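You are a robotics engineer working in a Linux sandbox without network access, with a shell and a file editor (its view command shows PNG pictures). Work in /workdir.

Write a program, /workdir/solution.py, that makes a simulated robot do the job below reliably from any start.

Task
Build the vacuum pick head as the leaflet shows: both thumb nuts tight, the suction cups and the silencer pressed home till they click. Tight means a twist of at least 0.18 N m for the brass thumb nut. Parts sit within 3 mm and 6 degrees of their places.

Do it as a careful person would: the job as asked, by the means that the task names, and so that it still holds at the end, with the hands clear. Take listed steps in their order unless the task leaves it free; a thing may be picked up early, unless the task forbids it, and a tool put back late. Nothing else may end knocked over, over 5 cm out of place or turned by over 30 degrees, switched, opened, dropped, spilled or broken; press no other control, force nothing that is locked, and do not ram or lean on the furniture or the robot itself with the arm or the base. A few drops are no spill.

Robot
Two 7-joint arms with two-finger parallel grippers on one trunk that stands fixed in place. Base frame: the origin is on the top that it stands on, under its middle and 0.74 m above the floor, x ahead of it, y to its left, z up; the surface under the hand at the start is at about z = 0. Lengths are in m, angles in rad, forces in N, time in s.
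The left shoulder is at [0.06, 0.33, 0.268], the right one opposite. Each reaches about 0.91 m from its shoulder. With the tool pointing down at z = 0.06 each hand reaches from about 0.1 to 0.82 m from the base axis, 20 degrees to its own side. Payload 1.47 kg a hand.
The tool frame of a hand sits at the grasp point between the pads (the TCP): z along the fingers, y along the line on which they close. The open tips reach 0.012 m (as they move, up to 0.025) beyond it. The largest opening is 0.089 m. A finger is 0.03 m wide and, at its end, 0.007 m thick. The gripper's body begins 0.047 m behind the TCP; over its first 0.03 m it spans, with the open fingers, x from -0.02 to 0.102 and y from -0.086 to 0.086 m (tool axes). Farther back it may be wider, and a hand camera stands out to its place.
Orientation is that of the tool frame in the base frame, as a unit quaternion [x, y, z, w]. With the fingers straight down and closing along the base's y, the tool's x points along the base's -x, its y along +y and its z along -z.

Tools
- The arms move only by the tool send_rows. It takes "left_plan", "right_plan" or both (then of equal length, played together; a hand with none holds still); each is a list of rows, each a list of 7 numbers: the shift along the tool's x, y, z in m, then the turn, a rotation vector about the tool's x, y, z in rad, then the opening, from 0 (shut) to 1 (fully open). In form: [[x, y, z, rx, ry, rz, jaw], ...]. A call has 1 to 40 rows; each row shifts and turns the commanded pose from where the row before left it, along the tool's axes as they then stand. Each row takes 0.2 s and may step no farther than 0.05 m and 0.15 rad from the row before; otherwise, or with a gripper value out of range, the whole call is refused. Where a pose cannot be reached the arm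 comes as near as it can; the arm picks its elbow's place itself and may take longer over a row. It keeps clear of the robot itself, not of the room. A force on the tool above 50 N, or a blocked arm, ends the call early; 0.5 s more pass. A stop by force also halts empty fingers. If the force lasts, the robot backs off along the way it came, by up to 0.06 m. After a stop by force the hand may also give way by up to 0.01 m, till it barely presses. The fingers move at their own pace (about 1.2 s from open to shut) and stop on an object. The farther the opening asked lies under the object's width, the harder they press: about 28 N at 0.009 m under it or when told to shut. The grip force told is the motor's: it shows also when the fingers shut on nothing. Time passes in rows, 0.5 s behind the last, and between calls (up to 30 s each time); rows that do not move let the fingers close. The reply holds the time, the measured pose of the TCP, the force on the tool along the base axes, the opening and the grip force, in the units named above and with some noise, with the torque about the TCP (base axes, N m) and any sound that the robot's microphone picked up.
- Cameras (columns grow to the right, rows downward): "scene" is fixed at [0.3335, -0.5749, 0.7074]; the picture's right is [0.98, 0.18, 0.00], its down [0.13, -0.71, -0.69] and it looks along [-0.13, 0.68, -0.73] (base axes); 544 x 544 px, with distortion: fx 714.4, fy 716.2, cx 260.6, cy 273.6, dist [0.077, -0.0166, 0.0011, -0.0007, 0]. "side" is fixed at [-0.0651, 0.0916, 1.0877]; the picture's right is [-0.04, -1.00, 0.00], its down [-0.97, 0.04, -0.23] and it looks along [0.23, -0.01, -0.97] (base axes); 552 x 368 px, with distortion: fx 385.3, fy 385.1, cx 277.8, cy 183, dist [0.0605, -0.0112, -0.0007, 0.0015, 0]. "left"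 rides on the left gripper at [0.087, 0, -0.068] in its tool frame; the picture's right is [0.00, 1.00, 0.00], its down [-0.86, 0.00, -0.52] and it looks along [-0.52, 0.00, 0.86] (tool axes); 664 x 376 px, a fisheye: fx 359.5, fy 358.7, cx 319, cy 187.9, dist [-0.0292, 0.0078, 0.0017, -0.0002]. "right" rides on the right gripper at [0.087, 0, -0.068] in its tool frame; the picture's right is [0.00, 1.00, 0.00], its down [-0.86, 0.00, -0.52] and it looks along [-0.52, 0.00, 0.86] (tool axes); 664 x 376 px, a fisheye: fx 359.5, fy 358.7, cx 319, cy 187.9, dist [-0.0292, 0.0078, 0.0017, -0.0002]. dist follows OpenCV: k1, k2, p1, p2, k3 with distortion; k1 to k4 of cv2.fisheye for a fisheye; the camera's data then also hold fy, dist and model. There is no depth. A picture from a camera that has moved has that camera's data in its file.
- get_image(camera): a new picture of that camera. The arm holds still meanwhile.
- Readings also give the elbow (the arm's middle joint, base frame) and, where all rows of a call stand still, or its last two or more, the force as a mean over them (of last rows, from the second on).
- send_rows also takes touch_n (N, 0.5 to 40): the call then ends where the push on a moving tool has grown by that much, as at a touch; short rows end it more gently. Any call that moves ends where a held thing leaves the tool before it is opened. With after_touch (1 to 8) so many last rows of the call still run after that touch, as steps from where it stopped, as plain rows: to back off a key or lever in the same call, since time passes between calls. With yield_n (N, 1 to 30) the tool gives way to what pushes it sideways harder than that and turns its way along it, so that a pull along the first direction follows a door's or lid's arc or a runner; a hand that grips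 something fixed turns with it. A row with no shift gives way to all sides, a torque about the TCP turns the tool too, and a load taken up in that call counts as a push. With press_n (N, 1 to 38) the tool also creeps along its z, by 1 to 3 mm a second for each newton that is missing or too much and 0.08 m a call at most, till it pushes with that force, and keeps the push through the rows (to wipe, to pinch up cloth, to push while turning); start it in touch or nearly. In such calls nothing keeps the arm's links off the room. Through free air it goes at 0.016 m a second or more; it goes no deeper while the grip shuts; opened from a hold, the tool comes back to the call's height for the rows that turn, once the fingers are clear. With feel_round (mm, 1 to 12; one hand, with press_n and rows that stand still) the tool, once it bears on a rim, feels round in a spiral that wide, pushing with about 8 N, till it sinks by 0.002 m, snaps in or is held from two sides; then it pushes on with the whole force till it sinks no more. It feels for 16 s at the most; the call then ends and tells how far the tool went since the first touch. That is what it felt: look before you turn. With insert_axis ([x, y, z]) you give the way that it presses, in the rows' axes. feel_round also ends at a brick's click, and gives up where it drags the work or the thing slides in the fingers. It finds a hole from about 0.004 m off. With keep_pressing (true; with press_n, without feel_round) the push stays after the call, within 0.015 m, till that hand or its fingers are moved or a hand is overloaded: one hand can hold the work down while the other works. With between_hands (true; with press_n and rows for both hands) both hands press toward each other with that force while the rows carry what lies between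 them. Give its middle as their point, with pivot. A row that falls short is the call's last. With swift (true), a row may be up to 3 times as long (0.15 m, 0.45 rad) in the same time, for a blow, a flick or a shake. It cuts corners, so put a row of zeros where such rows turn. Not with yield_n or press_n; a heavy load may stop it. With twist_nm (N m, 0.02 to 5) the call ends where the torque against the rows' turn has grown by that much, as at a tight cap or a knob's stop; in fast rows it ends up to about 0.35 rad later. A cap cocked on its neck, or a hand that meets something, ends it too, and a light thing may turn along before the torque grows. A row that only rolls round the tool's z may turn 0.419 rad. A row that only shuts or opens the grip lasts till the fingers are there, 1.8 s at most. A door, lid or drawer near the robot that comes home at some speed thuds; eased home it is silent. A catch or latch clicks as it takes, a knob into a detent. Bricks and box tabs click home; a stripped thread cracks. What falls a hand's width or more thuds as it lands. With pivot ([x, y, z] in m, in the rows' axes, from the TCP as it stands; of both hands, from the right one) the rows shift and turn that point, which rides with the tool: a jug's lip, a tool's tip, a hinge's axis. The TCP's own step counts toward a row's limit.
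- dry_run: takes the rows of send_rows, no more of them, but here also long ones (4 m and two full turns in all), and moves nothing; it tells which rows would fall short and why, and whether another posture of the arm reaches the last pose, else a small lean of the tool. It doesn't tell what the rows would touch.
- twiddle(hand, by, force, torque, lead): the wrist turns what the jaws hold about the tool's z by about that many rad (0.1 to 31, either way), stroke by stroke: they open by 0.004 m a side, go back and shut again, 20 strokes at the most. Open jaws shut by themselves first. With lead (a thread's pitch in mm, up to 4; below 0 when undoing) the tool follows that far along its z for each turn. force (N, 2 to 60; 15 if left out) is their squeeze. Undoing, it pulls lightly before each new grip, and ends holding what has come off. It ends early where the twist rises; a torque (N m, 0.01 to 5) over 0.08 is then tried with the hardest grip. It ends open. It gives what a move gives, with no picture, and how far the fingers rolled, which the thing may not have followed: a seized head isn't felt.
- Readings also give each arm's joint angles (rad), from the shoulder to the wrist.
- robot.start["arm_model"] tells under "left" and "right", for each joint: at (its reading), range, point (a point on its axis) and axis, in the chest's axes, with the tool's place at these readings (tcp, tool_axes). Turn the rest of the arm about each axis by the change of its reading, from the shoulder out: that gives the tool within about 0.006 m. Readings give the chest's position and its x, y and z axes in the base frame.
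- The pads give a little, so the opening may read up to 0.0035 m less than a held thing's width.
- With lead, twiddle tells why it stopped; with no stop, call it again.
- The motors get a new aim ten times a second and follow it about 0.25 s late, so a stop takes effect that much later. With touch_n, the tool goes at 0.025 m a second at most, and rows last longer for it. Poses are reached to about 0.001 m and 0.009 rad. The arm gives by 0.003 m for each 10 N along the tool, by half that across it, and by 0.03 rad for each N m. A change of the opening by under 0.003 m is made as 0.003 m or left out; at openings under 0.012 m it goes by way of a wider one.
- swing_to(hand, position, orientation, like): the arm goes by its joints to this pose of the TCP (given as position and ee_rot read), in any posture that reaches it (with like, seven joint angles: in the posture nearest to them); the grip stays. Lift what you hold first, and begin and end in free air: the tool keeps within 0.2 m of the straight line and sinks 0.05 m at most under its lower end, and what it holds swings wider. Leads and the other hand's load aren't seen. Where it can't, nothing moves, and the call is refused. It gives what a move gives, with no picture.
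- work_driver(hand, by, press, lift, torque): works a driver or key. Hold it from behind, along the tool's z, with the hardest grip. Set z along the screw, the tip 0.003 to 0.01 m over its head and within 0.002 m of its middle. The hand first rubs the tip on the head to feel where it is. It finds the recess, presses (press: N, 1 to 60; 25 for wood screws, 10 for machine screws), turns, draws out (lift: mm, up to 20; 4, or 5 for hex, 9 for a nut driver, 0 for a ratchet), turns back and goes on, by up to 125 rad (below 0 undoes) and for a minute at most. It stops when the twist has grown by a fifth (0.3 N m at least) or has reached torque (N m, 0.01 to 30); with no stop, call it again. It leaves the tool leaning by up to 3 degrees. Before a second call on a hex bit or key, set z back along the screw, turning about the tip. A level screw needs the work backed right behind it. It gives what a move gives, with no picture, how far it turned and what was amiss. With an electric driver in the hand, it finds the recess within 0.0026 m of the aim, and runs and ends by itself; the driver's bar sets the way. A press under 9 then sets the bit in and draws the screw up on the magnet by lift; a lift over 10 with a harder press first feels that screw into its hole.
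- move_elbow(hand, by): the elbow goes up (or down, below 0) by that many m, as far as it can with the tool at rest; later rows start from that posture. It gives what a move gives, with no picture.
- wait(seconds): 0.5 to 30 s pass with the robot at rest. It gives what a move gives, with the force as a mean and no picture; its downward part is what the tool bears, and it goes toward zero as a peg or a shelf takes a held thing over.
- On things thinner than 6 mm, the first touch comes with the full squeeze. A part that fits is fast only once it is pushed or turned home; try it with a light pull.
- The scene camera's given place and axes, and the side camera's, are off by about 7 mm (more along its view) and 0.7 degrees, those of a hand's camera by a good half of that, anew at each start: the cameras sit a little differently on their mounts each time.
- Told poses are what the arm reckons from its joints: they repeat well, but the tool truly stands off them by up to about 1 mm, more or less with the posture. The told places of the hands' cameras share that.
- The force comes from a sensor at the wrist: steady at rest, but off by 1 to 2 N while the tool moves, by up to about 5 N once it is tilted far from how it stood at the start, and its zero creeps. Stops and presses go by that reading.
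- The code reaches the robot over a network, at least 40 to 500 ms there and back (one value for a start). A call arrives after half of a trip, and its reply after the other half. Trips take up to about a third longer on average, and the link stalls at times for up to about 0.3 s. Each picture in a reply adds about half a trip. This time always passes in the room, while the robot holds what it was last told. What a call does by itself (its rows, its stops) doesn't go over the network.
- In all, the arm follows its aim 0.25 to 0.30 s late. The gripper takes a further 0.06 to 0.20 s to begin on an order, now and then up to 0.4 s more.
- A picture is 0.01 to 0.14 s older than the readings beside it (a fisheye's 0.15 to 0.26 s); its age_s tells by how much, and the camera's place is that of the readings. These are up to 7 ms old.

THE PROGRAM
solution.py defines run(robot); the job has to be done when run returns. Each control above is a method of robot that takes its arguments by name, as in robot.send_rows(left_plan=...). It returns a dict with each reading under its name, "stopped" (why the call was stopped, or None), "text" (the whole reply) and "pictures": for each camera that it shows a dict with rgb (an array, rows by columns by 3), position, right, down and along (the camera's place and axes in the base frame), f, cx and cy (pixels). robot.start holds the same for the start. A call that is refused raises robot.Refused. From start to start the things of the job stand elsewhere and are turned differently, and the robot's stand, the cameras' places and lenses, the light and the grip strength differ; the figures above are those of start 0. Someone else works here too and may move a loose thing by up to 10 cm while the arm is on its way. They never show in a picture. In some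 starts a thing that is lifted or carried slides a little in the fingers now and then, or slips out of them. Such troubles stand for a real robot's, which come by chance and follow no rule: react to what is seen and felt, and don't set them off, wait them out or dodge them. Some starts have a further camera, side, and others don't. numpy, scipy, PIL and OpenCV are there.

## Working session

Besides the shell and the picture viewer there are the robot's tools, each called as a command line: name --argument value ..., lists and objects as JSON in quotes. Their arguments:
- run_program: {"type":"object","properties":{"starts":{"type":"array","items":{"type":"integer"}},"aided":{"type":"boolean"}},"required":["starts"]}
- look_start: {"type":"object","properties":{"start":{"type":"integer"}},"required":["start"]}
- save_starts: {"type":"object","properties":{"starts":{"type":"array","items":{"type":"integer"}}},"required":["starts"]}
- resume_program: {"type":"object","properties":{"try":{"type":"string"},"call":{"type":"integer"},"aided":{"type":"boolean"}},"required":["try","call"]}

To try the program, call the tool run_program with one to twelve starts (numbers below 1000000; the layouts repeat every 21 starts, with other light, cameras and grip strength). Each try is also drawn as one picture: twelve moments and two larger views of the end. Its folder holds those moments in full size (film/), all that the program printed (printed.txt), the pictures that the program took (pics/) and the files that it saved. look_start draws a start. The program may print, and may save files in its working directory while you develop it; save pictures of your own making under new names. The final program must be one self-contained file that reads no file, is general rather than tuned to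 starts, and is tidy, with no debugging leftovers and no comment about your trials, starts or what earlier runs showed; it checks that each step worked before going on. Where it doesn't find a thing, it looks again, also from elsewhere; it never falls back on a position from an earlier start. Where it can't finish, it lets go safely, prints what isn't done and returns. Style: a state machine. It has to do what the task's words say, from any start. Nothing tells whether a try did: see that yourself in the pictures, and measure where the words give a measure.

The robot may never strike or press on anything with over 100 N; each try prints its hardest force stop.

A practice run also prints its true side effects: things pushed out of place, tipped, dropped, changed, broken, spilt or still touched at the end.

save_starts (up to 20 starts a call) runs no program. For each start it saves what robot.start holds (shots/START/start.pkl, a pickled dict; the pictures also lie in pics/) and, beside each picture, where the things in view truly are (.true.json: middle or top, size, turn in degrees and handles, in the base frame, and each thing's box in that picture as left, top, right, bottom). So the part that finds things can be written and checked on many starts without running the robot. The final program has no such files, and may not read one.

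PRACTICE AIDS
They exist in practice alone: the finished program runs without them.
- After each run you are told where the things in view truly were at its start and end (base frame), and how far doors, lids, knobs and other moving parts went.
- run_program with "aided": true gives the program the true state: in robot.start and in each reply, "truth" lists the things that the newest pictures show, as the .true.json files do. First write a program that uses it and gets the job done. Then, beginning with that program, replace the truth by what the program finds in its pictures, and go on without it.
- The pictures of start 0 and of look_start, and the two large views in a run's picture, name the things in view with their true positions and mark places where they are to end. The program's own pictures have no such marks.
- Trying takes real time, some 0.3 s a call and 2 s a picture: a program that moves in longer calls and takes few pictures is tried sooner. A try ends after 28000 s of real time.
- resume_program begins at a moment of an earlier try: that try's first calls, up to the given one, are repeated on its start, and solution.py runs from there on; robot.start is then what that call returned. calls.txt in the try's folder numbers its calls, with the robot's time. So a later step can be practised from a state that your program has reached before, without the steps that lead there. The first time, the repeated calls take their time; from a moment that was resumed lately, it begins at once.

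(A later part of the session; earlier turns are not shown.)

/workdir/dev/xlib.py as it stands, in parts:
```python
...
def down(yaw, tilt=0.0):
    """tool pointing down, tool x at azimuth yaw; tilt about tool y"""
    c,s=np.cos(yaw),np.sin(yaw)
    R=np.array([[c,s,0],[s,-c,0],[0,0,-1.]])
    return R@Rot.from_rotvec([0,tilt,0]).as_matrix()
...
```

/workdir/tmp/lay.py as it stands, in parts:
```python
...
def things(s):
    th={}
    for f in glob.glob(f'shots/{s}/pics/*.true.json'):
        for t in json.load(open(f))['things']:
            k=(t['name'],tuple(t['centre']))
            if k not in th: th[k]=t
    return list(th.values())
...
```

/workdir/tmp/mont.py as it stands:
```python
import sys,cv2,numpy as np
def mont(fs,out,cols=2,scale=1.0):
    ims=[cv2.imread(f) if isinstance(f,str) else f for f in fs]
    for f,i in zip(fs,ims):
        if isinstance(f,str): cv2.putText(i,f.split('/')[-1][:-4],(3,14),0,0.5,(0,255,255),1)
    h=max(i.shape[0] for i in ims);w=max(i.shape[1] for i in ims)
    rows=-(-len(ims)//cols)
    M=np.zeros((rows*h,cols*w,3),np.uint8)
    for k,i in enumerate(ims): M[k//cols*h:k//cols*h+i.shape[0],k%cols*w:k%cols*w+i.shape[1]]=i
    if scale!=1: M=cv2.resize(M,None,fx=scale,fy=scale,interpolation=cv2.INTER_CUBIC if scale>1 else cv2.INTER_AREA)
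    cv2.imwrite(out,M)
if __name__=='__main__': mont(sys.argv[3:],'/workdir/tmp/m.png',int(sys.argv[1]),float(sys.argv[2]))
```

View /workdir/tmp/m.png

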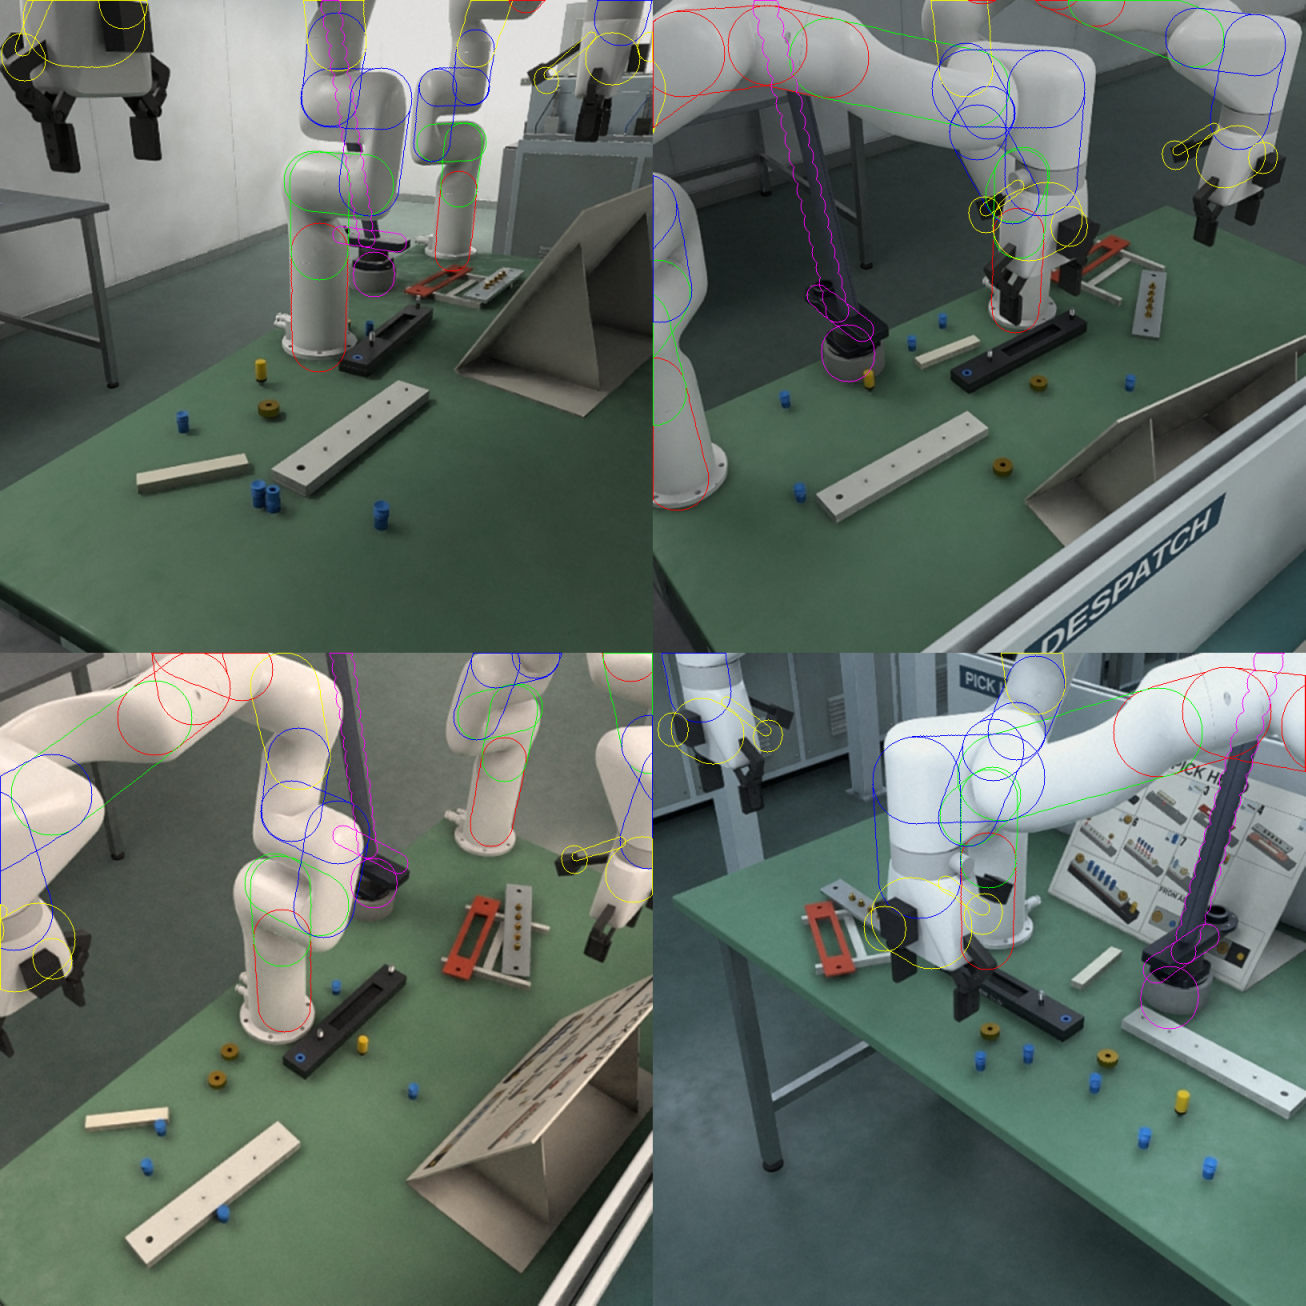

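```bash
cd /workdir
cat > dev/a_head.py <<'E'
import itertools

import cv2
import numpy as np
from scipy import ndimage
from scipy.optimize import least_squares
from scipy.spatial.transform import Rotation

HANDS = ("left", "right")
SIDE = {"left": -1.0, "right": 1.0}
OTHER = {"left": "right", "right": "left"}
UP = np.array([0.0, 0.0, 1.0])
rad = np.radians


class Trouble(Exception):
    """A step did not work; the state machine looks again and tries anew."""


# ---------------------------------------------------------------- geometry

def unit(v):
    return v / np.maximum(np.linalg.norm(v, axis=-1, keepdims=True), 1e-12)


def dot(a, b):
    return np.sum(a * b, axis=-1)


def wrap(angle):
    return (angle + np.pi) % (2 * np.pi) - np.pi


def pose(shift=(0, 0, 0), turn=(0, 0, 0)):
    """4 x 4 pose (or a stack of them) from a shift and a rotation vector."""
    shift, turn = np.broadcast_arrays(np.asarray(shift, float), np.asarray(turn, float))
    out = np.zeros(shift.shape[:-1] + (4, 4))
    turns = Rotation.from_rotvec(turn.reshape(-1, 3).copy()).as_matrix()
    out[..., :3, :3] = turns.reshape(shift.shape[:-1] + (3, 3))
    out[..., :3, 3] = shift
    out[..., 3, 3] = 1
    return out


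def about(axis, angle):
    """Pose (or a stack) that turns about the x, y or z axis: 0, 1 or 2."""
    return pose(turn=np.asarray(angle, float)[..., None] * np.eye(3)[axis])


def inverse(frame):
    return np.linalg.inv(frame)


def carry(frame, points):
    """Points given in a frame (or a stack of frames), in its parent frame."""
    points = np.asarray(points, float)
    if points.ndim == 1:
        return frame[..., :3, :3] @ points + frame[..., :3, 3]
    return points @ np.swapaxes(frame[..., :3, :3], -1, -2) + frame[..., None, :3, 3]


def shifted(frame, by):
    out = np.array(frame)
    out[..., :3, 3] += by
    return out


def turn_of(frame):
    return Rotation.from_matrix(frame[..., :3, :3]).as_rotvec()


def yaw_of(frame):
    return np.arctan2(frame[..., 1, 0], frame[..., 0, 0])


def lean_of(frame):
    """Angle between a tool's z and straight down."""
    return np.arccos(np.clip(-frame[..., 2, 2], -1, 1))


def flat(x, y, yaw=0.0, z=0.0):
    return pose((x, y, z), (0, 0, yaw))


POINTING_DOWN = about(0, np.pi)


def tool_at(point, yaw, lean=0.0):
    """Tool pose with its x toward yaw; a positive lean tips its z that way too."""
    return shifted(about(2, yaw) @ POINTING_DOWN @ about(1, lean), point)


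# -------------------------------------------------------------------- arms
# The left arm mirrors the right one. Links are given for the folded right arm.

SHOULDER = np.array([0.06, -0.33, 0.268])
JOINT_POINTS = np.array([[0, 0, 0], [0, 0, 0], [0, 0, .293], [.0525, 0, .293],
                         [.13, 0, -.0495], [.13, 0, -.0495], [.206, 0, -.1465]])
JOINT_AXES = np.array([[0, 0, 1], [0, 1, 0], [0, 0, 1], [0, 1, 0],
                       [0, 0, -1], [0, 1, 0], [0, 0, -1]], float)
JOINT_ZERO = np.array([0, 0, 0, np.pi, 0, 0, 0])
WRIST_BACK, WRIST_OUT = 0.247, 0.076
UPPER_ARM, FOREARM = np.hypot(.0525, .293), np.hypot(.0775, .3425)
UPPER_BEND, FORE_BEND = np.arctan2(.0525, .293), np.arctan2(.0775, .3425)
LINKS = [(0, (0, 0, -.25), (0, 0, -.1), .048), (1, (0, 0, -.1), (0, 0, 0), .048),
         (1, (0, 0, 0), (0, .07, 0), .048), (2, (0, .08, 0), (0, .08, .118), .046),
         (2, (0, .08, .118), (0, 0, .118), .046), (2, (0, 0, .118), (0, 0, .2), .044),
         (3, (0, 0, .2), (.0525, 0, .293), .044), (4, (.0525, -.07, .293), (.13, -.07, .213), .042),
         (4, (.13, -.07, .213), (.13, 0, .15), .042), (5, (.13, 0, .15), (.13, .05, -.0495), .042),
         (6, (.13, 0, -.0495), (.206, 0, -.0495), .042), (6, (.206, 0, -.0495), (.206, 0, -.14), .041)]


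def beads(start, end, radius, gap=0.03):
    """A capsule as a row of spheres (x, y, z, radius)."""
    count = int(np.ceil(np.linalg.norm(np.subtract(end, start)) / gap)) + 1
    return np.c_[np.linspace(start, end, count), np.full(count, radius)]


LINK_BEADS = [np.vstack([beads(a, b, r) for n, a, b, r in LINKS if n == link]) for link in range(7)]
BEAD_LINK = np.concatenate([np.full(len(b), n) for n, b in enumerate(LINK_BEADS)])


def base_of(hand):
    return SHOULDER[:2] * [1, SIDE[hand]]


def mirrored(hand, tool):
    flip = np.array([1, SIDE[hand], 1, 1])
    return tool * flip * flip[:, None]


def arm_beads(hand, joints):
    """Spheres that cover the arm's links at these joint angles (one set or a stack)."""
    joints = np.asarray(joints, float) - JOINT_ZERO
    frame = np.broadcast_to(pose(SHOULDER), joints.shape[:-1] + (4, 4))
    out = []
    for n, spheres in enumerate(LINK_BEADS):
        out.append(place_beads(frame, spheres))
        frame = (frame @ pose(JOINT_POINTS[n], joints[..., n, None] * JOINT_AXES[n])
                 @ pose(-JOINT_POINTS[n]))
    return np.concatenate(out, axis=-2) * [1, SIDE[hand], 1, 1]


def place_beads(frame, spheres):
    centres = carry(frame, spheres[:, :3])
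    return np.concatenate([centres, np.broadcast_to(spheres[:, 3:], centres.shape[:-1] + (1,))], -1)


def posture(hand, tool):
    """Elbow-up joint angles for tool poses, and how far (rad) they stay from the joints' ends."""
    tool = mirrored(hand, tool)
    along = tool[..., :3, 2]
    head = tool[..., :3, 3] - WRIST_BACK * along - SHOULDER
    forearm = unit(head * [1, 1, 0]) - 0.5 * UP
    outward = np.zeros_like(head)
    for _ in range(14):
        aim = unit(forearm - dot(forearm, along)[..., None] * along)
        outward = unit(0.4 * outward + 0.6 * aim)
        wrist = head - WRIST_OUT * outward
        heading = unit(wrist * [1, 1, 0])
        reach = np.linalg.norm(wrist, axis=-1)
        at_shoulder = np.arccos(np.clip(
            (UPPER_ARM ** 2 + reach ** 2 - FOREARM ** 2) / (2 * UPPER_ARM * reach), -1, 1))
        at_elbow = np.arccos(np.clip(
            (UPPER_ARM ** 2 + FOREARM ** 2 - reach ** 2) / (2 * UPPER_ARM * FOREARM), -1, 1))
        q2 = np.arccos(wrist[..., 2] / reach) - at_shoulder - UPPER_BEND
        q4 = np.pi - at_elbow + UPPER_BEND + FORE_BEND
        forearm = np.sin(q2 + q4)[..., None] * heading + np.cos(q2 + q4)[..., None] * UP
    across, hinge = np.cross(UP, heading), np.cross(outward, along)
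    q1 = np.arctan2(heading[..., 1], heading[..., 0])
    q5 = np.arctan2(dot(np.cross(across, hinge), forearm), dot(across, hinge))
    q6 = np.arccos(np.clip(dot(forearm, along), -1, 1))
    q7 = np.arctan2(dot(np.cross(outward, tool[..., :3, 0]), along), dot(outward, tool[..., :3, 0]))
    room = np.min([2.6 - abs(q1), q2 + 1.9, 3.14 - q4, q4 - 0.75, 2.2 - abs(q5), q6 - 0.2,
                   3.0 - q6, 2.95 - abs(q7), 0.4 - 4 * np.linalg.norm(aim - outward, axis=-1)], axis=0)
    return np.stack([q1, q2, 0 * q1, q4, q5, q6, q7], -1), room


def to_polar(hand, tool, wrist_angle):
    """A tool pose as radius, heading, height, two leans and roll, seen from the arm's base."""
    tool = mirrored(hand, tool)
    x, y, z = tool[:3, 3] - SHOULDER * [1, 1, 0]
    heading = np.arctan2(y, x)
    local = about(2, -heading) @ tool
    lean = unit(np.cross(-UP, local[:3, 2])) * lean_of(local)
    roll = -yaw_of(pose(turn=-lean) @ local)
    return np.array([np.hypot(x, y), heading, z, lean[0], lean[1], wrist_angle + wrap(roll - wrist_angle)])


def from_polar(hand, polar):
    zero = np.zeros_like(polar[..., 0])
    local = pose(np.stack([polar[..., 0], zero, polar[..., 2]], -1),
                 np.stack([polar[..., 3], polar[..., 4], zero], -1))
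    return mirrored(hand, pose(SHOULDER * [1, 1, 0]) @ about(2, polar[..., 1]) @ local
                    @ about(2, -polar[..., 5]) @ POINTING_DOWN)

E
cat > tmp/t1.py <<'E'
exec(open('dev/a_head.py').read())
import pickle
for s in (1,5,16,7):
  d=pickle.load(open(f'shots/{s}/start.pkl','rb'))
  for h in HANDS:
    T=pose(d[h+'_position'],Rotation.from_quat(d[h+'_ee_rot']).as_rotvec())
    q,room=posture(h,T); P=to_polar(h,T,d[h+'_joint angles'][6])
    print(h,np.round(q,2),round(room,2),d[h+'_joint angles'],np.round(P,2),np.abs(from_polar(h,P)-T).max().round(6))
# FK check for tilted
rng=np.random.default_rng(0)
P=rng.uniform([.1,-2,0,-.7,-.7,-3],[.75,2,.3,.7,.7,3],(2000,6))
T=from_polar('left',P);q,room=posture('left',T)
F=pose(SHOULDER)
for n in range(7): F=F@pose(JOINT_POINTS[n],(q-JOINT_ZERO)[:,n,None]*JOINT_AXES[n])@pose(-JOINT_POINTS[n])
F=mirrored('left',F@pose((.206,0,-.1465-.15))@POINTING_DOWN)
ok=room>0; print(ok.mean(),np.abs(F-T)[ok].max(),np.percentile(np.abs(F-T)[ok].max((1,2)),[50,90,99]),arm_beads('left',q).shape)
E
python3 tmp/t1.py
```

```text
left [ 0.74  0.24  0.    1.75 -0.    1.15 -2.41] 0.4 [0.476, 0.251, 0.29, 1.752, -0.079, 1.148, -2.351] [ 0.54  0.74  0.22 -0.   -0.   -2.41] 0.0
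right [-1.55 -0.26 -0.    1.96  0.    1.44  1.59] 0.4 [-1.513, -0.262, -0.033, 1.965, -0.007, 1.44, 1.6] [ 0.4  -1.55  0.35  0.    0.    1.59] 0.0
left [-1.55 -0.27 -0.    2.01 -0.    1.4   1.59] 0.4 [-1.515, -0.265, -0.03, 2.007, -0.009, 1.4, 1.6] [ 0.4  -1.55  0.34 -0.    0.    1.59] 0.0
right [ 0.83  0.04  0.    1.72 -0.    1.38 -2.31] 0.4 [0.756, 0.037, 0.079, 1.721, -0.003, 1.384, -2.306] [ 0.49  0.83  0.32 -0.   -0.   -2.31] 0.0
left [ 0.85  0.06  0.    1.68 -0.    1.4  -2.3 ] 0.4 [0.754, 0.061, 0.094, 1.679, -0.005, 1.401, -2.292] [ 0.5   0.85  0.33 -0.   -0.   -2.3 ] 0.0
right [-1.55 -0.26 -0.    1.95  0.    1.45  1.59] 0.4 [-1.531, -0.262, -0.016, 1.957, -0.005, 1.447, 1.595] [ 0.4  -1.55  0.35  0.   -0.    1.59] 0.0
left [ 0.69  0.16  0.    1.79 -0.    1.19 -2.45] 0.4 [0.559, 0.162, 0.138, 1.792, -0.024, 1.189, -2.436] [ 0.52  0.69  0.25 -0.   -0.   -2.45] 0.0
right [-1.55 -0.27 -0.    2.08  0.    1.33  1.59] 0.4 [-1.536, -0.267, -0.012, 2.079, -0.003, 1.33, 1.593] [ 0.4  -1.55  0.31  0.   -0.    1.59] 0.0
0.719 0.06357740751177055 [1.26822730e-09 2.13087208e-08 1.84499017e-05] (2000, 60, 4)
```

```bash
cd /workdir; cat > dev/xlib.py <<'E'
import pickle
class X:
    def __init__(s,robot):
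        s.r=robot; s.last=robot.start; s.jaw={h:min(1,robot.start[h+'_opening']/0.0888) for h in HANDS}; s.log=[]; s.truth={}; s.note(robot.start)
    def note(s,r):
        if r.get('truth'): s.truth=r['truth']
    def find(s,name): return [t for t in s.truth if name in t['name']]
    def tool(s,h): return pose(s.last[h+'_position'],Rotation.from_quat(s.last[h+'_ee_rot']).as_rotvec())
    def rows(s,h,way,jaw=None,step=0.045,rs=0.14):
        T=s.tool(h); out=[]
        j=s.jaw[h] if jaw is None else jaw
        for Q in way:
            rv=turn_of(inverse(T)@Q); d=Q[:3,3]-T[:3,3]; R=T[:3,:3]
            n=int(max(1,np.ceil(np.linalg.norm(d)/step),np.ceil(np.linalg.norm(rv)/rs)))
            for i in range(n):
                out.append([*map(float,R.T@(d/n)),*map(float,rv/n),j]); R=R@Rotation.from_rotvec(rv/n).as_matrix()
            T=Q
        return out
    def call(s,name,quiet=False,**k):
        try: r=getattr(s.r,name)(**k)
        except s.r.Refused as e:
            print(name,'REFUSED',e); return None
        if 'left_position' in r: s.last=r
        s.note(r)
        if not quiet or r.get('stopped') or 'out of reach' in r['text']:
            ex=[l for l in r['text'].split('\n') if not l.startswith(('left_','right_','chest','head','left joints','right joints'))]
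            h=k.get('hand') or ('left' if 'left_plan' in k else 'right')
            print(name,h[0],r.get('stopped'),ex,*[r.get(h+'_'+a) for a in('position','force','wrist_torque','opening','grip_force')])
        return r
    def go(s,h,way,w=None,step=0.045,rs=0.14,quiet=False,**k):
        if w is not None: s.jaw[h]=min(1,w/0.0888)
        rows=s.rows(h,way,None,step,rs)
        for i in range(0,len(rows),40):
            r=s.call('send_rows',quiet,**{h+'_plan':rows[i:i+40]},**k)
            if r is None or r['stopped']: break
        return r
    def arc(s,h,goal,w=None,top=None,quiet=True):
        a=to_polar(h,s.tool(h),s.last[h+'_joint angles'][6])
        b=to_polar(h,goal,posture(h,goal)[0][6]) if np.ndim(goal)==2 else np.array(goal)
        P=[a,b]
        if top: P=[a,np.r_[a[:2],max(top,a[2]),a[3:]],np.r_[b[:2],max(top,b[2]),b[3:]],b]
        way=[]
        for u,v in zip(P,P[1:]):
            T=from_polar(h,np.linspace(u,v,30)); D=inverse(T[:-1])@T[1:]
            n=int(np.ceil(max(np.linalg.norm(D[:,:3,3],axis=1).max()/.044,np.linalg.norm(turn_of(D),axis=1).max()/.135)*29))
            way+=list(from_polar(h,np.linspace(u,v,n+1)[1:]))
        return s.go(h,way,w,quiet=quiet)
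    def by(s,h,d,**k): return s.go(h,[shifted(s.tool(h),d)],**k)
    def grip(s,h,w,quiet=False):
        s.jaw[h]=min(1,w/0.0888)
        return s.call('send_rows',quiet,**{h+'_plan':[[0,0,0,0,0,0,s.jaw[h]]]})
    def still(s,h,n,**k): return s.call('send_rows',**{h+'_plan':[[0,0,0,0,0,0,s.jaw[h]]]*n},**k)
    def pic(s,c,tag=''):
        r=s.call('get_image',quiet=True,camera=c)
        s.log.append(dict(cam=c,tag=tag,pic=r['pictures'][c],read={k:v for k,v in s.last.items() if k not in('pictures','truth','text')},truth=r.get('truth')))
    def save(s): pickle.dump(s.log,open('log.pkl','wb'))
PARK=[.4,-1.55,.35,0,0,0]
E
cat > dev/e2.py <<'E'
def run(robot):
    x=X(robot)
    for h in HANDS:
        T=x.tool(h); x.by(h,[0,0,max(0.001,.34-T[2,3])],quiet=True)
    for h in HANDS: x.arc(h,PARK)
    for h in HANDS:
        for hd,w in zip((70,20,-35,-85),(.0888,.06,.03,.0)):
            x.arc(h,[.42,rad(hd),.33,0,-rad(15),0],w); x.grip(h,w,True)
            x.pic(h,'survey')
            print(h,np.round(np.array(x.last[h+'_joint angles'])-posture(h,x.tool(h))[0],2))
        x.arc(h,PARK,.0888)
    x.save()
E
cat dev/a_head.py dev/xlib.py dev/e2.py > solution.py
```

```text
(no output)
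```

run_program --starts '[0,5]' --aided true

```text
start 0: the program ran to its end; ended at 57 s after 30 calls; force stops 0; side effects: none; picture: runs/005_start0/film.png
truly, at the start (base frame, m): sintered filter middle [0.086, 0.188, 0.007], turned 98.0 degrees; hard gasket middle [0.146, 0.509, 0.016], turned -104.0 degrees; cup plate middle [0.284, 0.415, 0.017], turned 62.0 degrees; brass thumb nut middle [0.329, -0.019, 0.008], turned -9.0 degrees; brass thumb nut middle [0.071, 0.05, 0.008], turned 70.0 degrees; suction cup middle [0.009, 0.226, 0.012], turned 172.0 degrees; suction cup middle [0.343, -0.138, 0.012], turned 131.0 degrees; suction cup middle [0.281, 0.267, 0.012], turned 166.0 degrees; suction cup middle [0.159, -0.252, 0.012], turned 103.0 degrees; suction cup middle [0.091, 0.023, 0.007], turned 29.0 degrees; plug-in silencer middle [0.079, -0.158, 0.02], turned -20.0 degrees; pick head leaflet middle [0.482, 0.109, 0.133], turned -94.0 degrees; peg board middle [0.25, -0.075, 0.011], turned -90.0 degrees; plate rest middle [0.19, 0.498, 0.007], turned -104.0 degrees; vacuum manifold middle [0.16, 0.235, 0.024], turned -90.0 degrees
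truly, at the end (base frame, m): sintered filter middle [0.086, 0.188, 0.007], turned 98.0 degrees; hard gasket middle [0.146, 0.509, 0.016], turned -104.0 degrees; cup plate middle [0.284, 0.415, 0.017], turned 62.0 degrees; brass thumb nut middle [0.329, -0.019, 0.008], turned -9.0 degrees; brass thumb nut middle [0.071, 0.05, 0.008], turned 70.0 degrees; suction cup middle [0.009, 0.226, 0.012], turned 172.0 degrees; suction cup middle [0.343, -0.138, 0.012], turned 131.0 degrees; suction cup middle [0.281, 0.267, 0.012], turned 166.0 degrees; suction cup middle [0.159, -0.252, 0.012], turned 103.0 degrees; suction cup middle [0.091, 0.023, 0.007], turned 29.0 degrees; plug-in silencer middle [0.079, -0.158, 0.02], turned -20.0 degrees; dispenser bottle middle [0.185, -0.735, 0.043], turned -85.0 degrees; dispenser pump middle [0.285, -0.71, 0.064], turned -90.0 degrees; pump stand middle [0.285, -0.71, 0.04], turned -90.0 degrees; plate rest middle [0.19, 0.498, 0.007], turned -104.0 degrees
left [-1.11 -0.28  0.83 -0.04  0.61  0.17 -0.49]
left [-0.75 -0.1   0.6  -0.01  0.36  0.06 -0.29]
left [-0.3  -0.01  0.25 -0.    0.13  0.01 -0.11]
left [ 0.12 -0.   -0.1  -0.   -0.05  0.    0.04]
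right [-0.71 -0.09  0.57 -0.01  0.34  0.05 -0.28]
right [-0.27 -0.01  0.22 -0.    0.12  0.01 -0.1 ]
right [ 0.21 -0.01 -0.18 -0.   -0.09  0.    0.08]
right [ 0.61 -0.07 -0.5  -0.01 -0.28  0.04  0.23]

start 5: the program ran to its end; ended at 55 s after 30 calls; force stops 0; side effects: none; picture: runs/005_start5/film.png
truly, at the start (base frame, m): sintered filter middle [0.301, 0.4, 0.007], turned 102.0 degrees; hard gasket middle [0.223, -0.137, 0.016], turned 74.0 degrees; cup plate middle [0.163, -0.093, 0.024], turned 69.0 degrees; brass thumb nut middle [0.243, 0.426, 0.008], turned -107.0 degrees; brass thumb nut middle [0.316, 0.246, 0.008], turned -108.0 degrees; suction cup middle [0.292, 0.445, 0.025], turned -111.0 degrees; suction cup middle [0.324, 0.418, 0.012], turned -25.0 degrees; suction cup middle [0.196, 0.584, 0.012], turned 74.0 degrees; suction cup middle [0.016, 0.656, 0.012], turned -175.0 degrees; suction cup middle [0.026, 0.411, 0.012], turned -171.0 degrees; plug-in silencer middle [0.191, 0.619, 0.02], turned -174.0 degrees; peg board middle [0.1, 0.525, 0.011], turned 90.0 degrees; plate rest middle [0.18, -0.124, 0.007], turned 74.0 degrees; vacuum manifold middle [0.19, 0.215, 0.024], turned 90.0 degrees
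truly, at the end (base frame, m): sintered filter middle [0.301, 0.4, 0.007], turned 102.0 degrees; hard gasket middle [0.223, -0.137, 0.016], turned 74.0 degrees; cup plate middle [0.163, -0.093, 0.024], turned 69.0 degrees; brass thumb nut middle [0.243, 0.426, 0.008], turned -107.0 degrees; brass thumb nut middle [0.316, 0.246, 0.008], turned -108.0 degrees; suction cup middle [0.292, 0.445, 0.025], turned -111.0 degrees; suction cup middle [0.324, 0.418, 0.012], turned -25.0 degrees; suction cup middle [0.196, 0.584, 0.012], turned 74.0 degrees; suction cup middle [0.016, 0.656, 0.012], turned -175.0 degrees; suction cup middle [0.026, 0.411, 0.012], turned -171.0 degrees; plug-in silencer middle [0.191, 0.619, 0.02], turned -174.0 degrees; peg board middle [0.1, 0.525, 0.011], turned 90.0 degrees
left [-1.1  -0.27  0.82 -0.04  0.61  0.17 -0.49]
left [-0.75 -0.11  0.6  -0.01  0.36  0.06 -0.29]
left [-0.28 -0.01  0.23 -0.    0.13  0.01 -0.1 ]
left [ 0.13 -0.   -0.11  0.   -0.06  0.    0.05]
right [-0.5  -0.04  0.41 -0.    0.23  0.02 -0.19]
right [-0.08 -0.    0.07  0.    0.04 -0.   -0.03]
right [ 0.41 -0.03 -0.34 -0.   -0.18  0.01  0.15]
right [ 0.83 -0.13 -0.66 -0.02 -0.41  0.08  0.33]
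```

```bash
cd /workdir; python3 tmp/mont.py 4 0.72 $(ls runs/005_start0/pics/*.png | grep -v /000) $(ls runs/005_start5/pics/*.png | grep -v /000)
```

```text
(no output)
```

View /workdir/tmp/m.png

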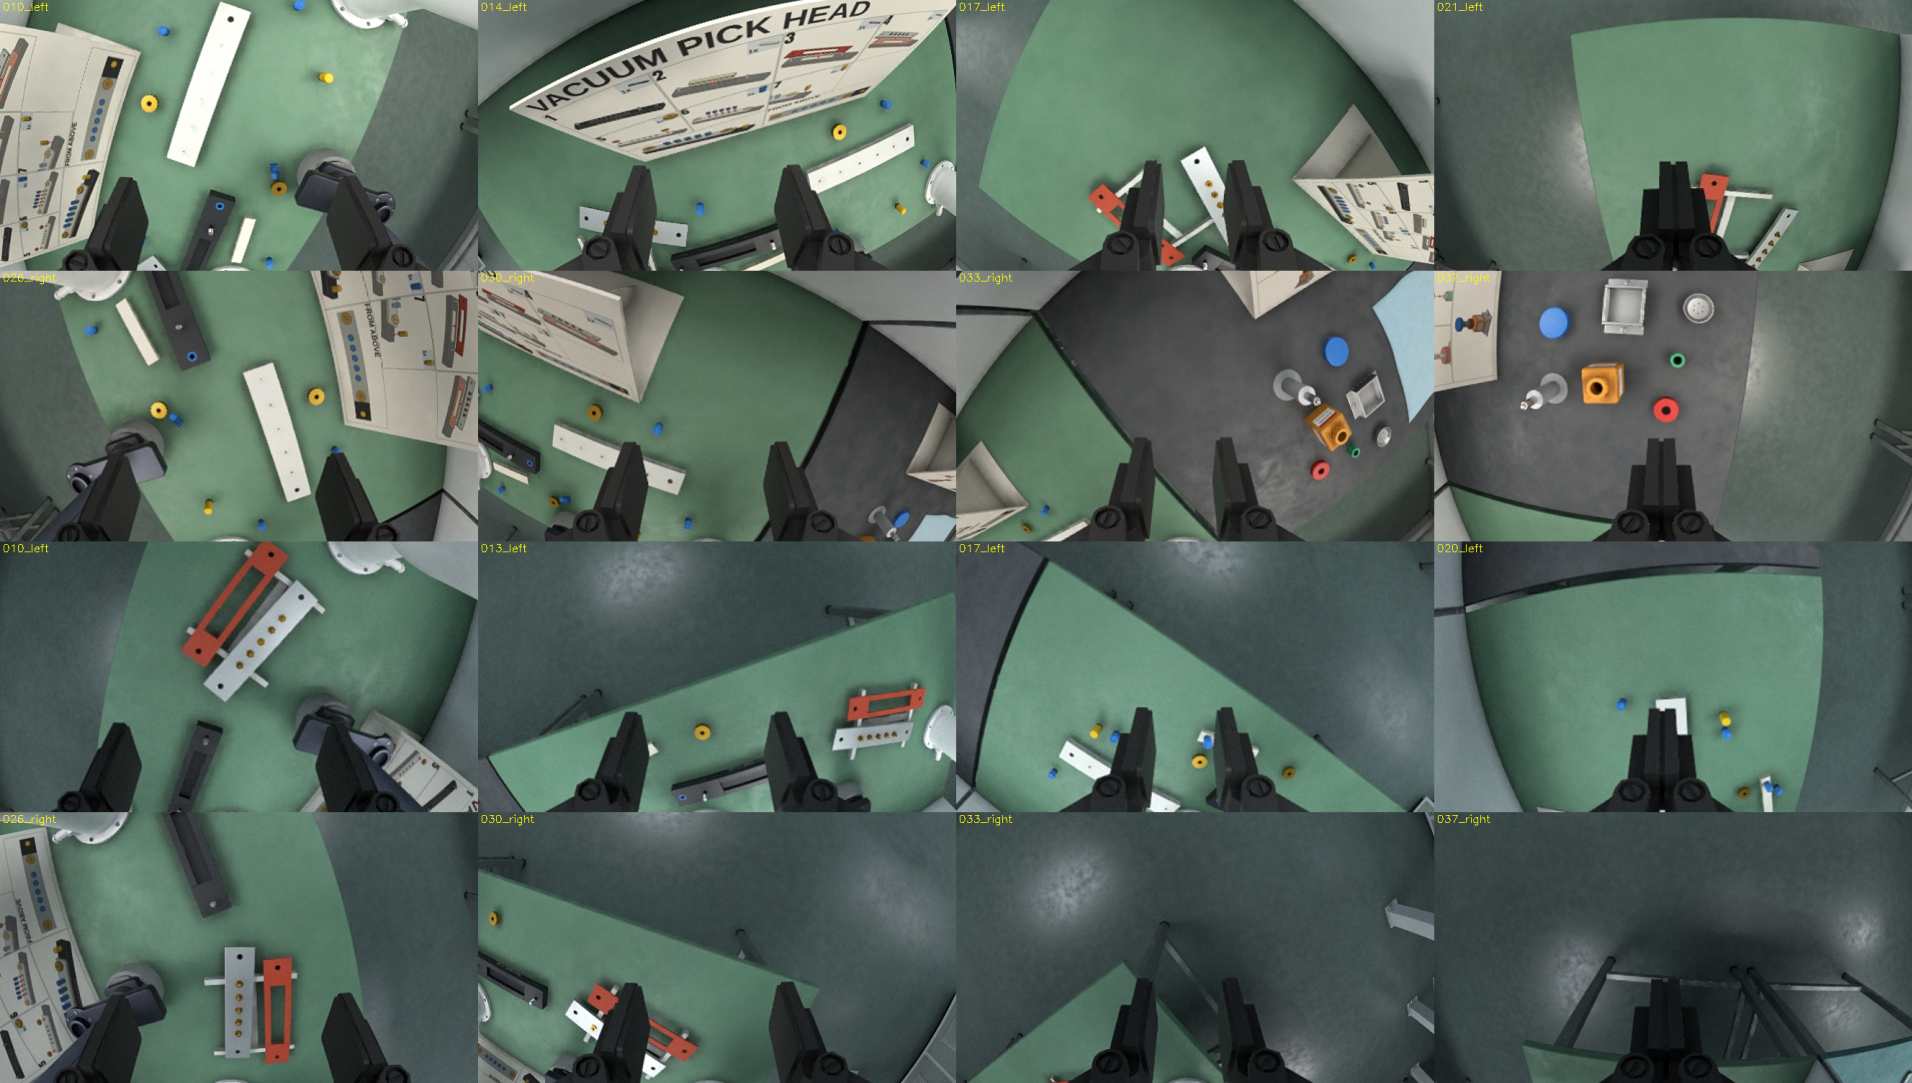

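```bash
cd /workdir
python3 -c "
import sys; sys.path.insert(0,'tmp')
from lay import *
for t in things(10): print(t['name'],t['centre'],t['yaw'])
"
cat > dev/e3.py <<'E'
def run(robot):
    x=X(robot)
    for h in HANDS:
        T=x.tool(h); x.by(h,[0,0,max(0.001,.3-T[2,3])],quiet=True)
    for h in HANDS: x.arc(h,PARK)
    def reset(h):
        T=x.tool(h); q=posture(h,T)[0]
        t=x.last['clock']; d=np.round(np.array(x.last[h+'_joint angles'])-q,2)
        x.call('swing_to',True,hand=h,position=list(map(float,T[:3,3])),orientation=list(map(float,Rotation.from_matrix(T[:3,:3]).as_quat())),like=list(map(float,q)))
        print('swing',d,np.round(np.array(x.last[h+'_joint angles'])-q,2),round(x.last['clock']-t,1))
    def views(h,tag,p,L):
        for k,(yaw,lean,z,off) in enumerate(L):
            T=tool_at([p[0],p[1],z],rad(yaw),rad(lean))@pose((off,0,0))
            if posture(h,T)[1]<0: print('skip',tag,yaw); continue
            x.arc(h,T,top=.14 if k==0 else None)
            if k==0: reset(h)
            x.go(h,[T],quiet=True); x.pic(h,tag)
    h='right'
    views(h,'manifold',(.24,-.235),[(90,0,.15,0),(0,0,.15,0),(-60,0,.15,0),(-45,0,.09,-.03),(45,0,.09,-.03),(90,25,.1,0),(30,-25,.1,-.03)])
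    views(h,'stud',(.24,-.355),[(-90,0,.075,-.02),(0,0,.075,-.02),(60,0,.075,-.02),(0,-25,.065,-.01)])
    views(h,'port',(.24,-.14),[(90,0,.075,-.02),(0,0,.075,-.02),(160,0,.075,-.02)])
    t=x.last['clock'];d=np.round(np.array(x.last[h+'_joint angles'])-posture(h,x.tool(h))[0],2)
    views(h,'gasket',(.225,-.584),[(0,0,.13,-.03),(-90,0,.13,-.03),(-180,0,.13,-.03),(-90,20,.07,.03)])
    views(h,'plate',(.389,-.561),[(0,0,.13,-.03),(-90,0,.13,-.03),(-170,0,.1,-.03),(10,0,.05,-.02),(10,-30,.05,-.02)])
    x.arc(h,[.4,-1.55,.35,0,0,0],top=.2)
    d=np.round(np.array(x.last[h+'_joint angles'])-posture(h,x.tool(h))[0],2);t=x.last['clock']
    x.call('move_elbow',hand=h,by=.2)
    print('elbow',d,np.round(np.array(x.last[h+'_joint angles'])-posture(h,x.tool(h))[0],2),x.last['clock']-t)
    h='left'
    views(h,'filter',(.205,.29),[(0,0,.1,.03),(-60,0,.07,.0),(60,0,.07,.0)])
    views(h,'nut',(.284,.062),[(0,0,.06,-.02),(-90,0,.06,-.02),(-180,0,.06,-.02),(-60,-30,.04,-.01),(-60,0,.16,-.02)])
    views(h,'cup',(.308,.145),[(0,0,.06,-.02),(-90,0,.06,-.02),(-30,-35,.04,-.01)])
    views(h,'silencer',(.061,.052),[(0,20,.08,.03),(-20,20,.07,.02)])
    views(h,'manifold',(.26,-.2),[(0,0,.15,0),(-90,0,.15,0),(-170,0,.15,0),(30,0,.09,0)])
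    x.arc(h,tool_at([.36,.3,.08],0),top=.14)
    for w in (.0888,.07,.05,.03,.015,0):
        x.grip(h,w,True); x.pic(h,'fingers')
    x.save()
E
cat dev/a_head.py dev/xlib.py dev/e3.py > solution.py
```

```text
sintered filter [0.205, 0.29, 0.007] 122.0
hard gasket [0.225, -0.584, 0.016] 91.0
cup plate [0.389, -0.561, 0.01] -78.0
brass thumb nut [0.289, -0.047, 0.008] 111.0
brass thumb nut [0.284, 0.062, 0.008] -112.0
suction cup [0.151, -0.197, 0.012] 169.0
suction cup [0.219, 0.103, 0.012] 7.0
suction cup [0.391, -0.172, 0.012] -4.0
suction cup [0.05, 0.124, 0.012] 39.0
suction cup [0.309, 0.145, 0.012] -96.0
plug-in silencer [0.061, 0.052, 0.02] -180.0
vacuum manifold [0.24, -0.235, 0.024] 90.0
peg board [0.15, 0.075, 0.011] 90.0
```

```bash
cd /workdir; sed -i "s/\[(0,20,.08,.03),(-20,20,.07,.02)\]/[(50,-25,.08,.02),(20,-30,.07,.02)]/" dev/e3.py; cat dev/a_head.py dev/xlib.py dev/e3.py > solution.py
```

```text
(no output)
```

run_program --starts '[10]' --aided true

```text
start 10: the program ran to its end; ended at 216 s after 120 calls; force stops 0; side effects: none; picture: runs/006_start10/film.png
truly, at the start (base frame, m): sintered filter middle [0.205, 0.29, 0.007], turned 122.0 degrees; hard gasket middle [0.225, -0.584, 0.016], turned 91.0 degrees; cup plate middle [0.389, -0.561, 0.01], turned -78.0 degrees; brass thumb nut middle [0.289, -0.047, 0.008], turned 111.0 degrees; brass thumb nut middle [0.284, 0.062, 0.008], turned -112.0 degrees; suction cup middle [0.151, -0.197, 0.012], turned 169.0 degrees; suction cup middle [0.219, 0.103, 0.012], turned 7.0 degrees; suction cup middle [0.391, -0.172, 0.012], turned -4.0 degrees; suction cup middle [0.05, 0.124, 0.012], turned 39.0 degrees; suction cup middle [0.309, 0.145, 0.012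], turned -96.0 degrees; plug-in silencer middle [0.061, 0.052, 0.02], turned -180.0 degrees; vacuum manifold middle [0.24, -0.235, 0.024], turned 90.0 degrees; peg board middle [0.15, 0.075, 0.011], turned 90.0 degrees
truly, at the end (base frame, m): sintered filter middle [0.205, 0.29, 0.007], turned 122.0 degrees; hard gasket middle [0.225, -0.584, 0.016], turned 91.0 degrees; cup plate middle [0.389, -0.561, 0.01], turned -78.0 degrees; brass thumb nut middle [0.289, -0.047, 0.008], turned 111.0 degrees; brass thumb nut middle [0.284, 0.062, 0.008], turned -112.0 degrees; suction cup middle [0.151, -0.197, 0.012], turned 169.0 degrees; suction cup middle [0.219, 0.103, 0.012], turned 7.0 degrees; suction cup middle [0.391, -0.172, 0.012], turned -4.0 degrees; suction cup middle [0.05, 0.124, 0.012], turned 39.0 degrees; suction cup middle [0.309, 0.145, 0.012], turned -96.0 degrees; plug-in silencer middle [0.061, 0.052, 0.02], turned -180.0 degrees; peg board middle [0.15, 0.075, 0.011], turned 90.0 degrees; plate rest middle [0.18, -0.585, 0.007], turned 91.0 degrees
swing [ 0.34 -0.05 -0.36 -0.01 -0.33  0.05  0.28] [ 0.01  0.   -0.01  0.   -0.01 -0.    0.01] 1.5
skip manifold -45
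skip manifold 45
skip manifold 90
skip stud -90
skip stud 0
skip stud 60
swing [-0.24 -0.02  0.3  -0.    0.24  0.01 -0.16] [-0.01 -0.    0.01  0.    0.01 -0.    0.  ] 1.4
swing [ 0.61 -0.1  -0.64 -0.02 -0.44  0.07  0.34] [ 0.    0.   -0.    0.   -0.   -0.01 -0.  ] 1.7
swing [-0.24 -0.    0.24 -0.    0.06  0.   -0.04] [-0.01 -0.    0.01  0.    0.   -0.   -0.  ] 1.4
move_elbow r None ['clock: 120.1', 'right hand out of reach, approached as far as the arm can: row 1'] [0.0681, -0.7309, 0.3494] [0.2, 0.1, -0.2] [0.0, 0.03, 0.01] 0.0888 0.1
elbow [ 0.37 -0.02 -0.31  0.   -0.09  0.    0.08] [ 0.37 -0.02 -0.31 -0.   -0.08  0.    0.08] 1.1999999999999886
skip filter 0
skip filter -60
skip filter 60
swing [-0.54 -0.01  0.55 -0.    0.11  0.   -0.08] [-0.04 -0.    0.05 -0.    0.01  0.   -0.  ] 2.4
swing [ 0.21 -0.01 -0.24  0.   -0.12  0.    0.08] [-0.   -0.    0.    0.    0.   -0.01 -0.  ] 1.4
send_rows l None ['clock: 170.1', "left hand out of reach, approached as far as the arm can: row 18 (row 18: the arm would meet the robot's body; short by 0.02 m and 0.0 rad)"] [0.0732, 0.0666, 0.0921] [0.4, -0.4, 0.2] [0.04, 0.03, -0.02] 0.0888 0.1
swing_to REFUSED it found no way there; nothing moved
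swing [-0.33 -0.02  0.4  -0.04  0.32  0.17 -0.21] [-0.33 -0.02  0.4  -0.04  0.32  0.17 -0.21] 0.0
send_rows l None ['clock: 171.6', "left hand out of reach, approached as far as the arm can: row 1 (row 1: the arm would meet the robot's body; short by 0.021 m and 0.0 rad)"] [0.0732, 0.0666, 0.0921] [0.0, -0.2, 0.2] [0.02, -0.03, 0.0] 0.0888 0.1
swing [-0.29  0.02  0.34 -0.   -0.16  0.01  0.11] [-0.02  0.    0.02 -0.   -0.01  0.    0.01] 1.4
```

```bash
cd /workdir
python3 - <<'E'
import pickle,sys,cv2
sys.path.insert(0,'tmp')
from mont import mont
L=pickle.load(open('runs/006_start10/log.pkl','rb'))
print([(i,l['cam'][0],l['tag']) for i,l in enumerate(L)])
def im(i):
    a=L[i]['pic']['rgb'][...,::-1].copy(); cv2.putText(a,str(i),(3,14),0,0.5,(0,255,255),1); return a
mont([im(i) for i in (0,1,4,5,6,8,9,12,13,15,16,17)],'tmp/m.png',3,1)
E
```

```text
[(0, 'r', 'manifold'), (1, 'r', 'manifold'), (2, 'r', 'manifold'), (3, 'r', 'manifold'), (4, 'r', 'stud'), (5, 'r', 'port'), (6, 'r', 'port'), (7, 'r', 'port'), (8, 'r', 'gasket'), (9, 'r', 'gasket'), (10, 'r', 'gasket'), (11, 'r', 'gasket'), (12, 'r', 'plate'), (13, 'r', 'plate'), (14, 'r', 'plate'), (15, 'r', 'plate'), (16, 'r', 'plate'), (17, 'l', 'nut'), (18, 'l', 'nut'), (19, 'l', 'nut'), (20, 'l', 'nut'), (21, 'l', 'nut'), (22, 'l', 'cup'), (23, 'l', 'cup'), (24, 'l', 'cup'), (25, 'l', 'silencer'), (26, 'l', 'silencer'), (27, 'l', 'manifold'), (28, 'l', 'manifold'), (29, 'l', 'manifold'), (30, 'l', 'manifold'), (31, 'l', 'fingers'), (32, 'l', 'fingers'), (33, 'l', 'fingers'), (34, 'l', 'fingers'), (35, 'l', 'fingers'), (36, 'l', 'fingers')]
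```

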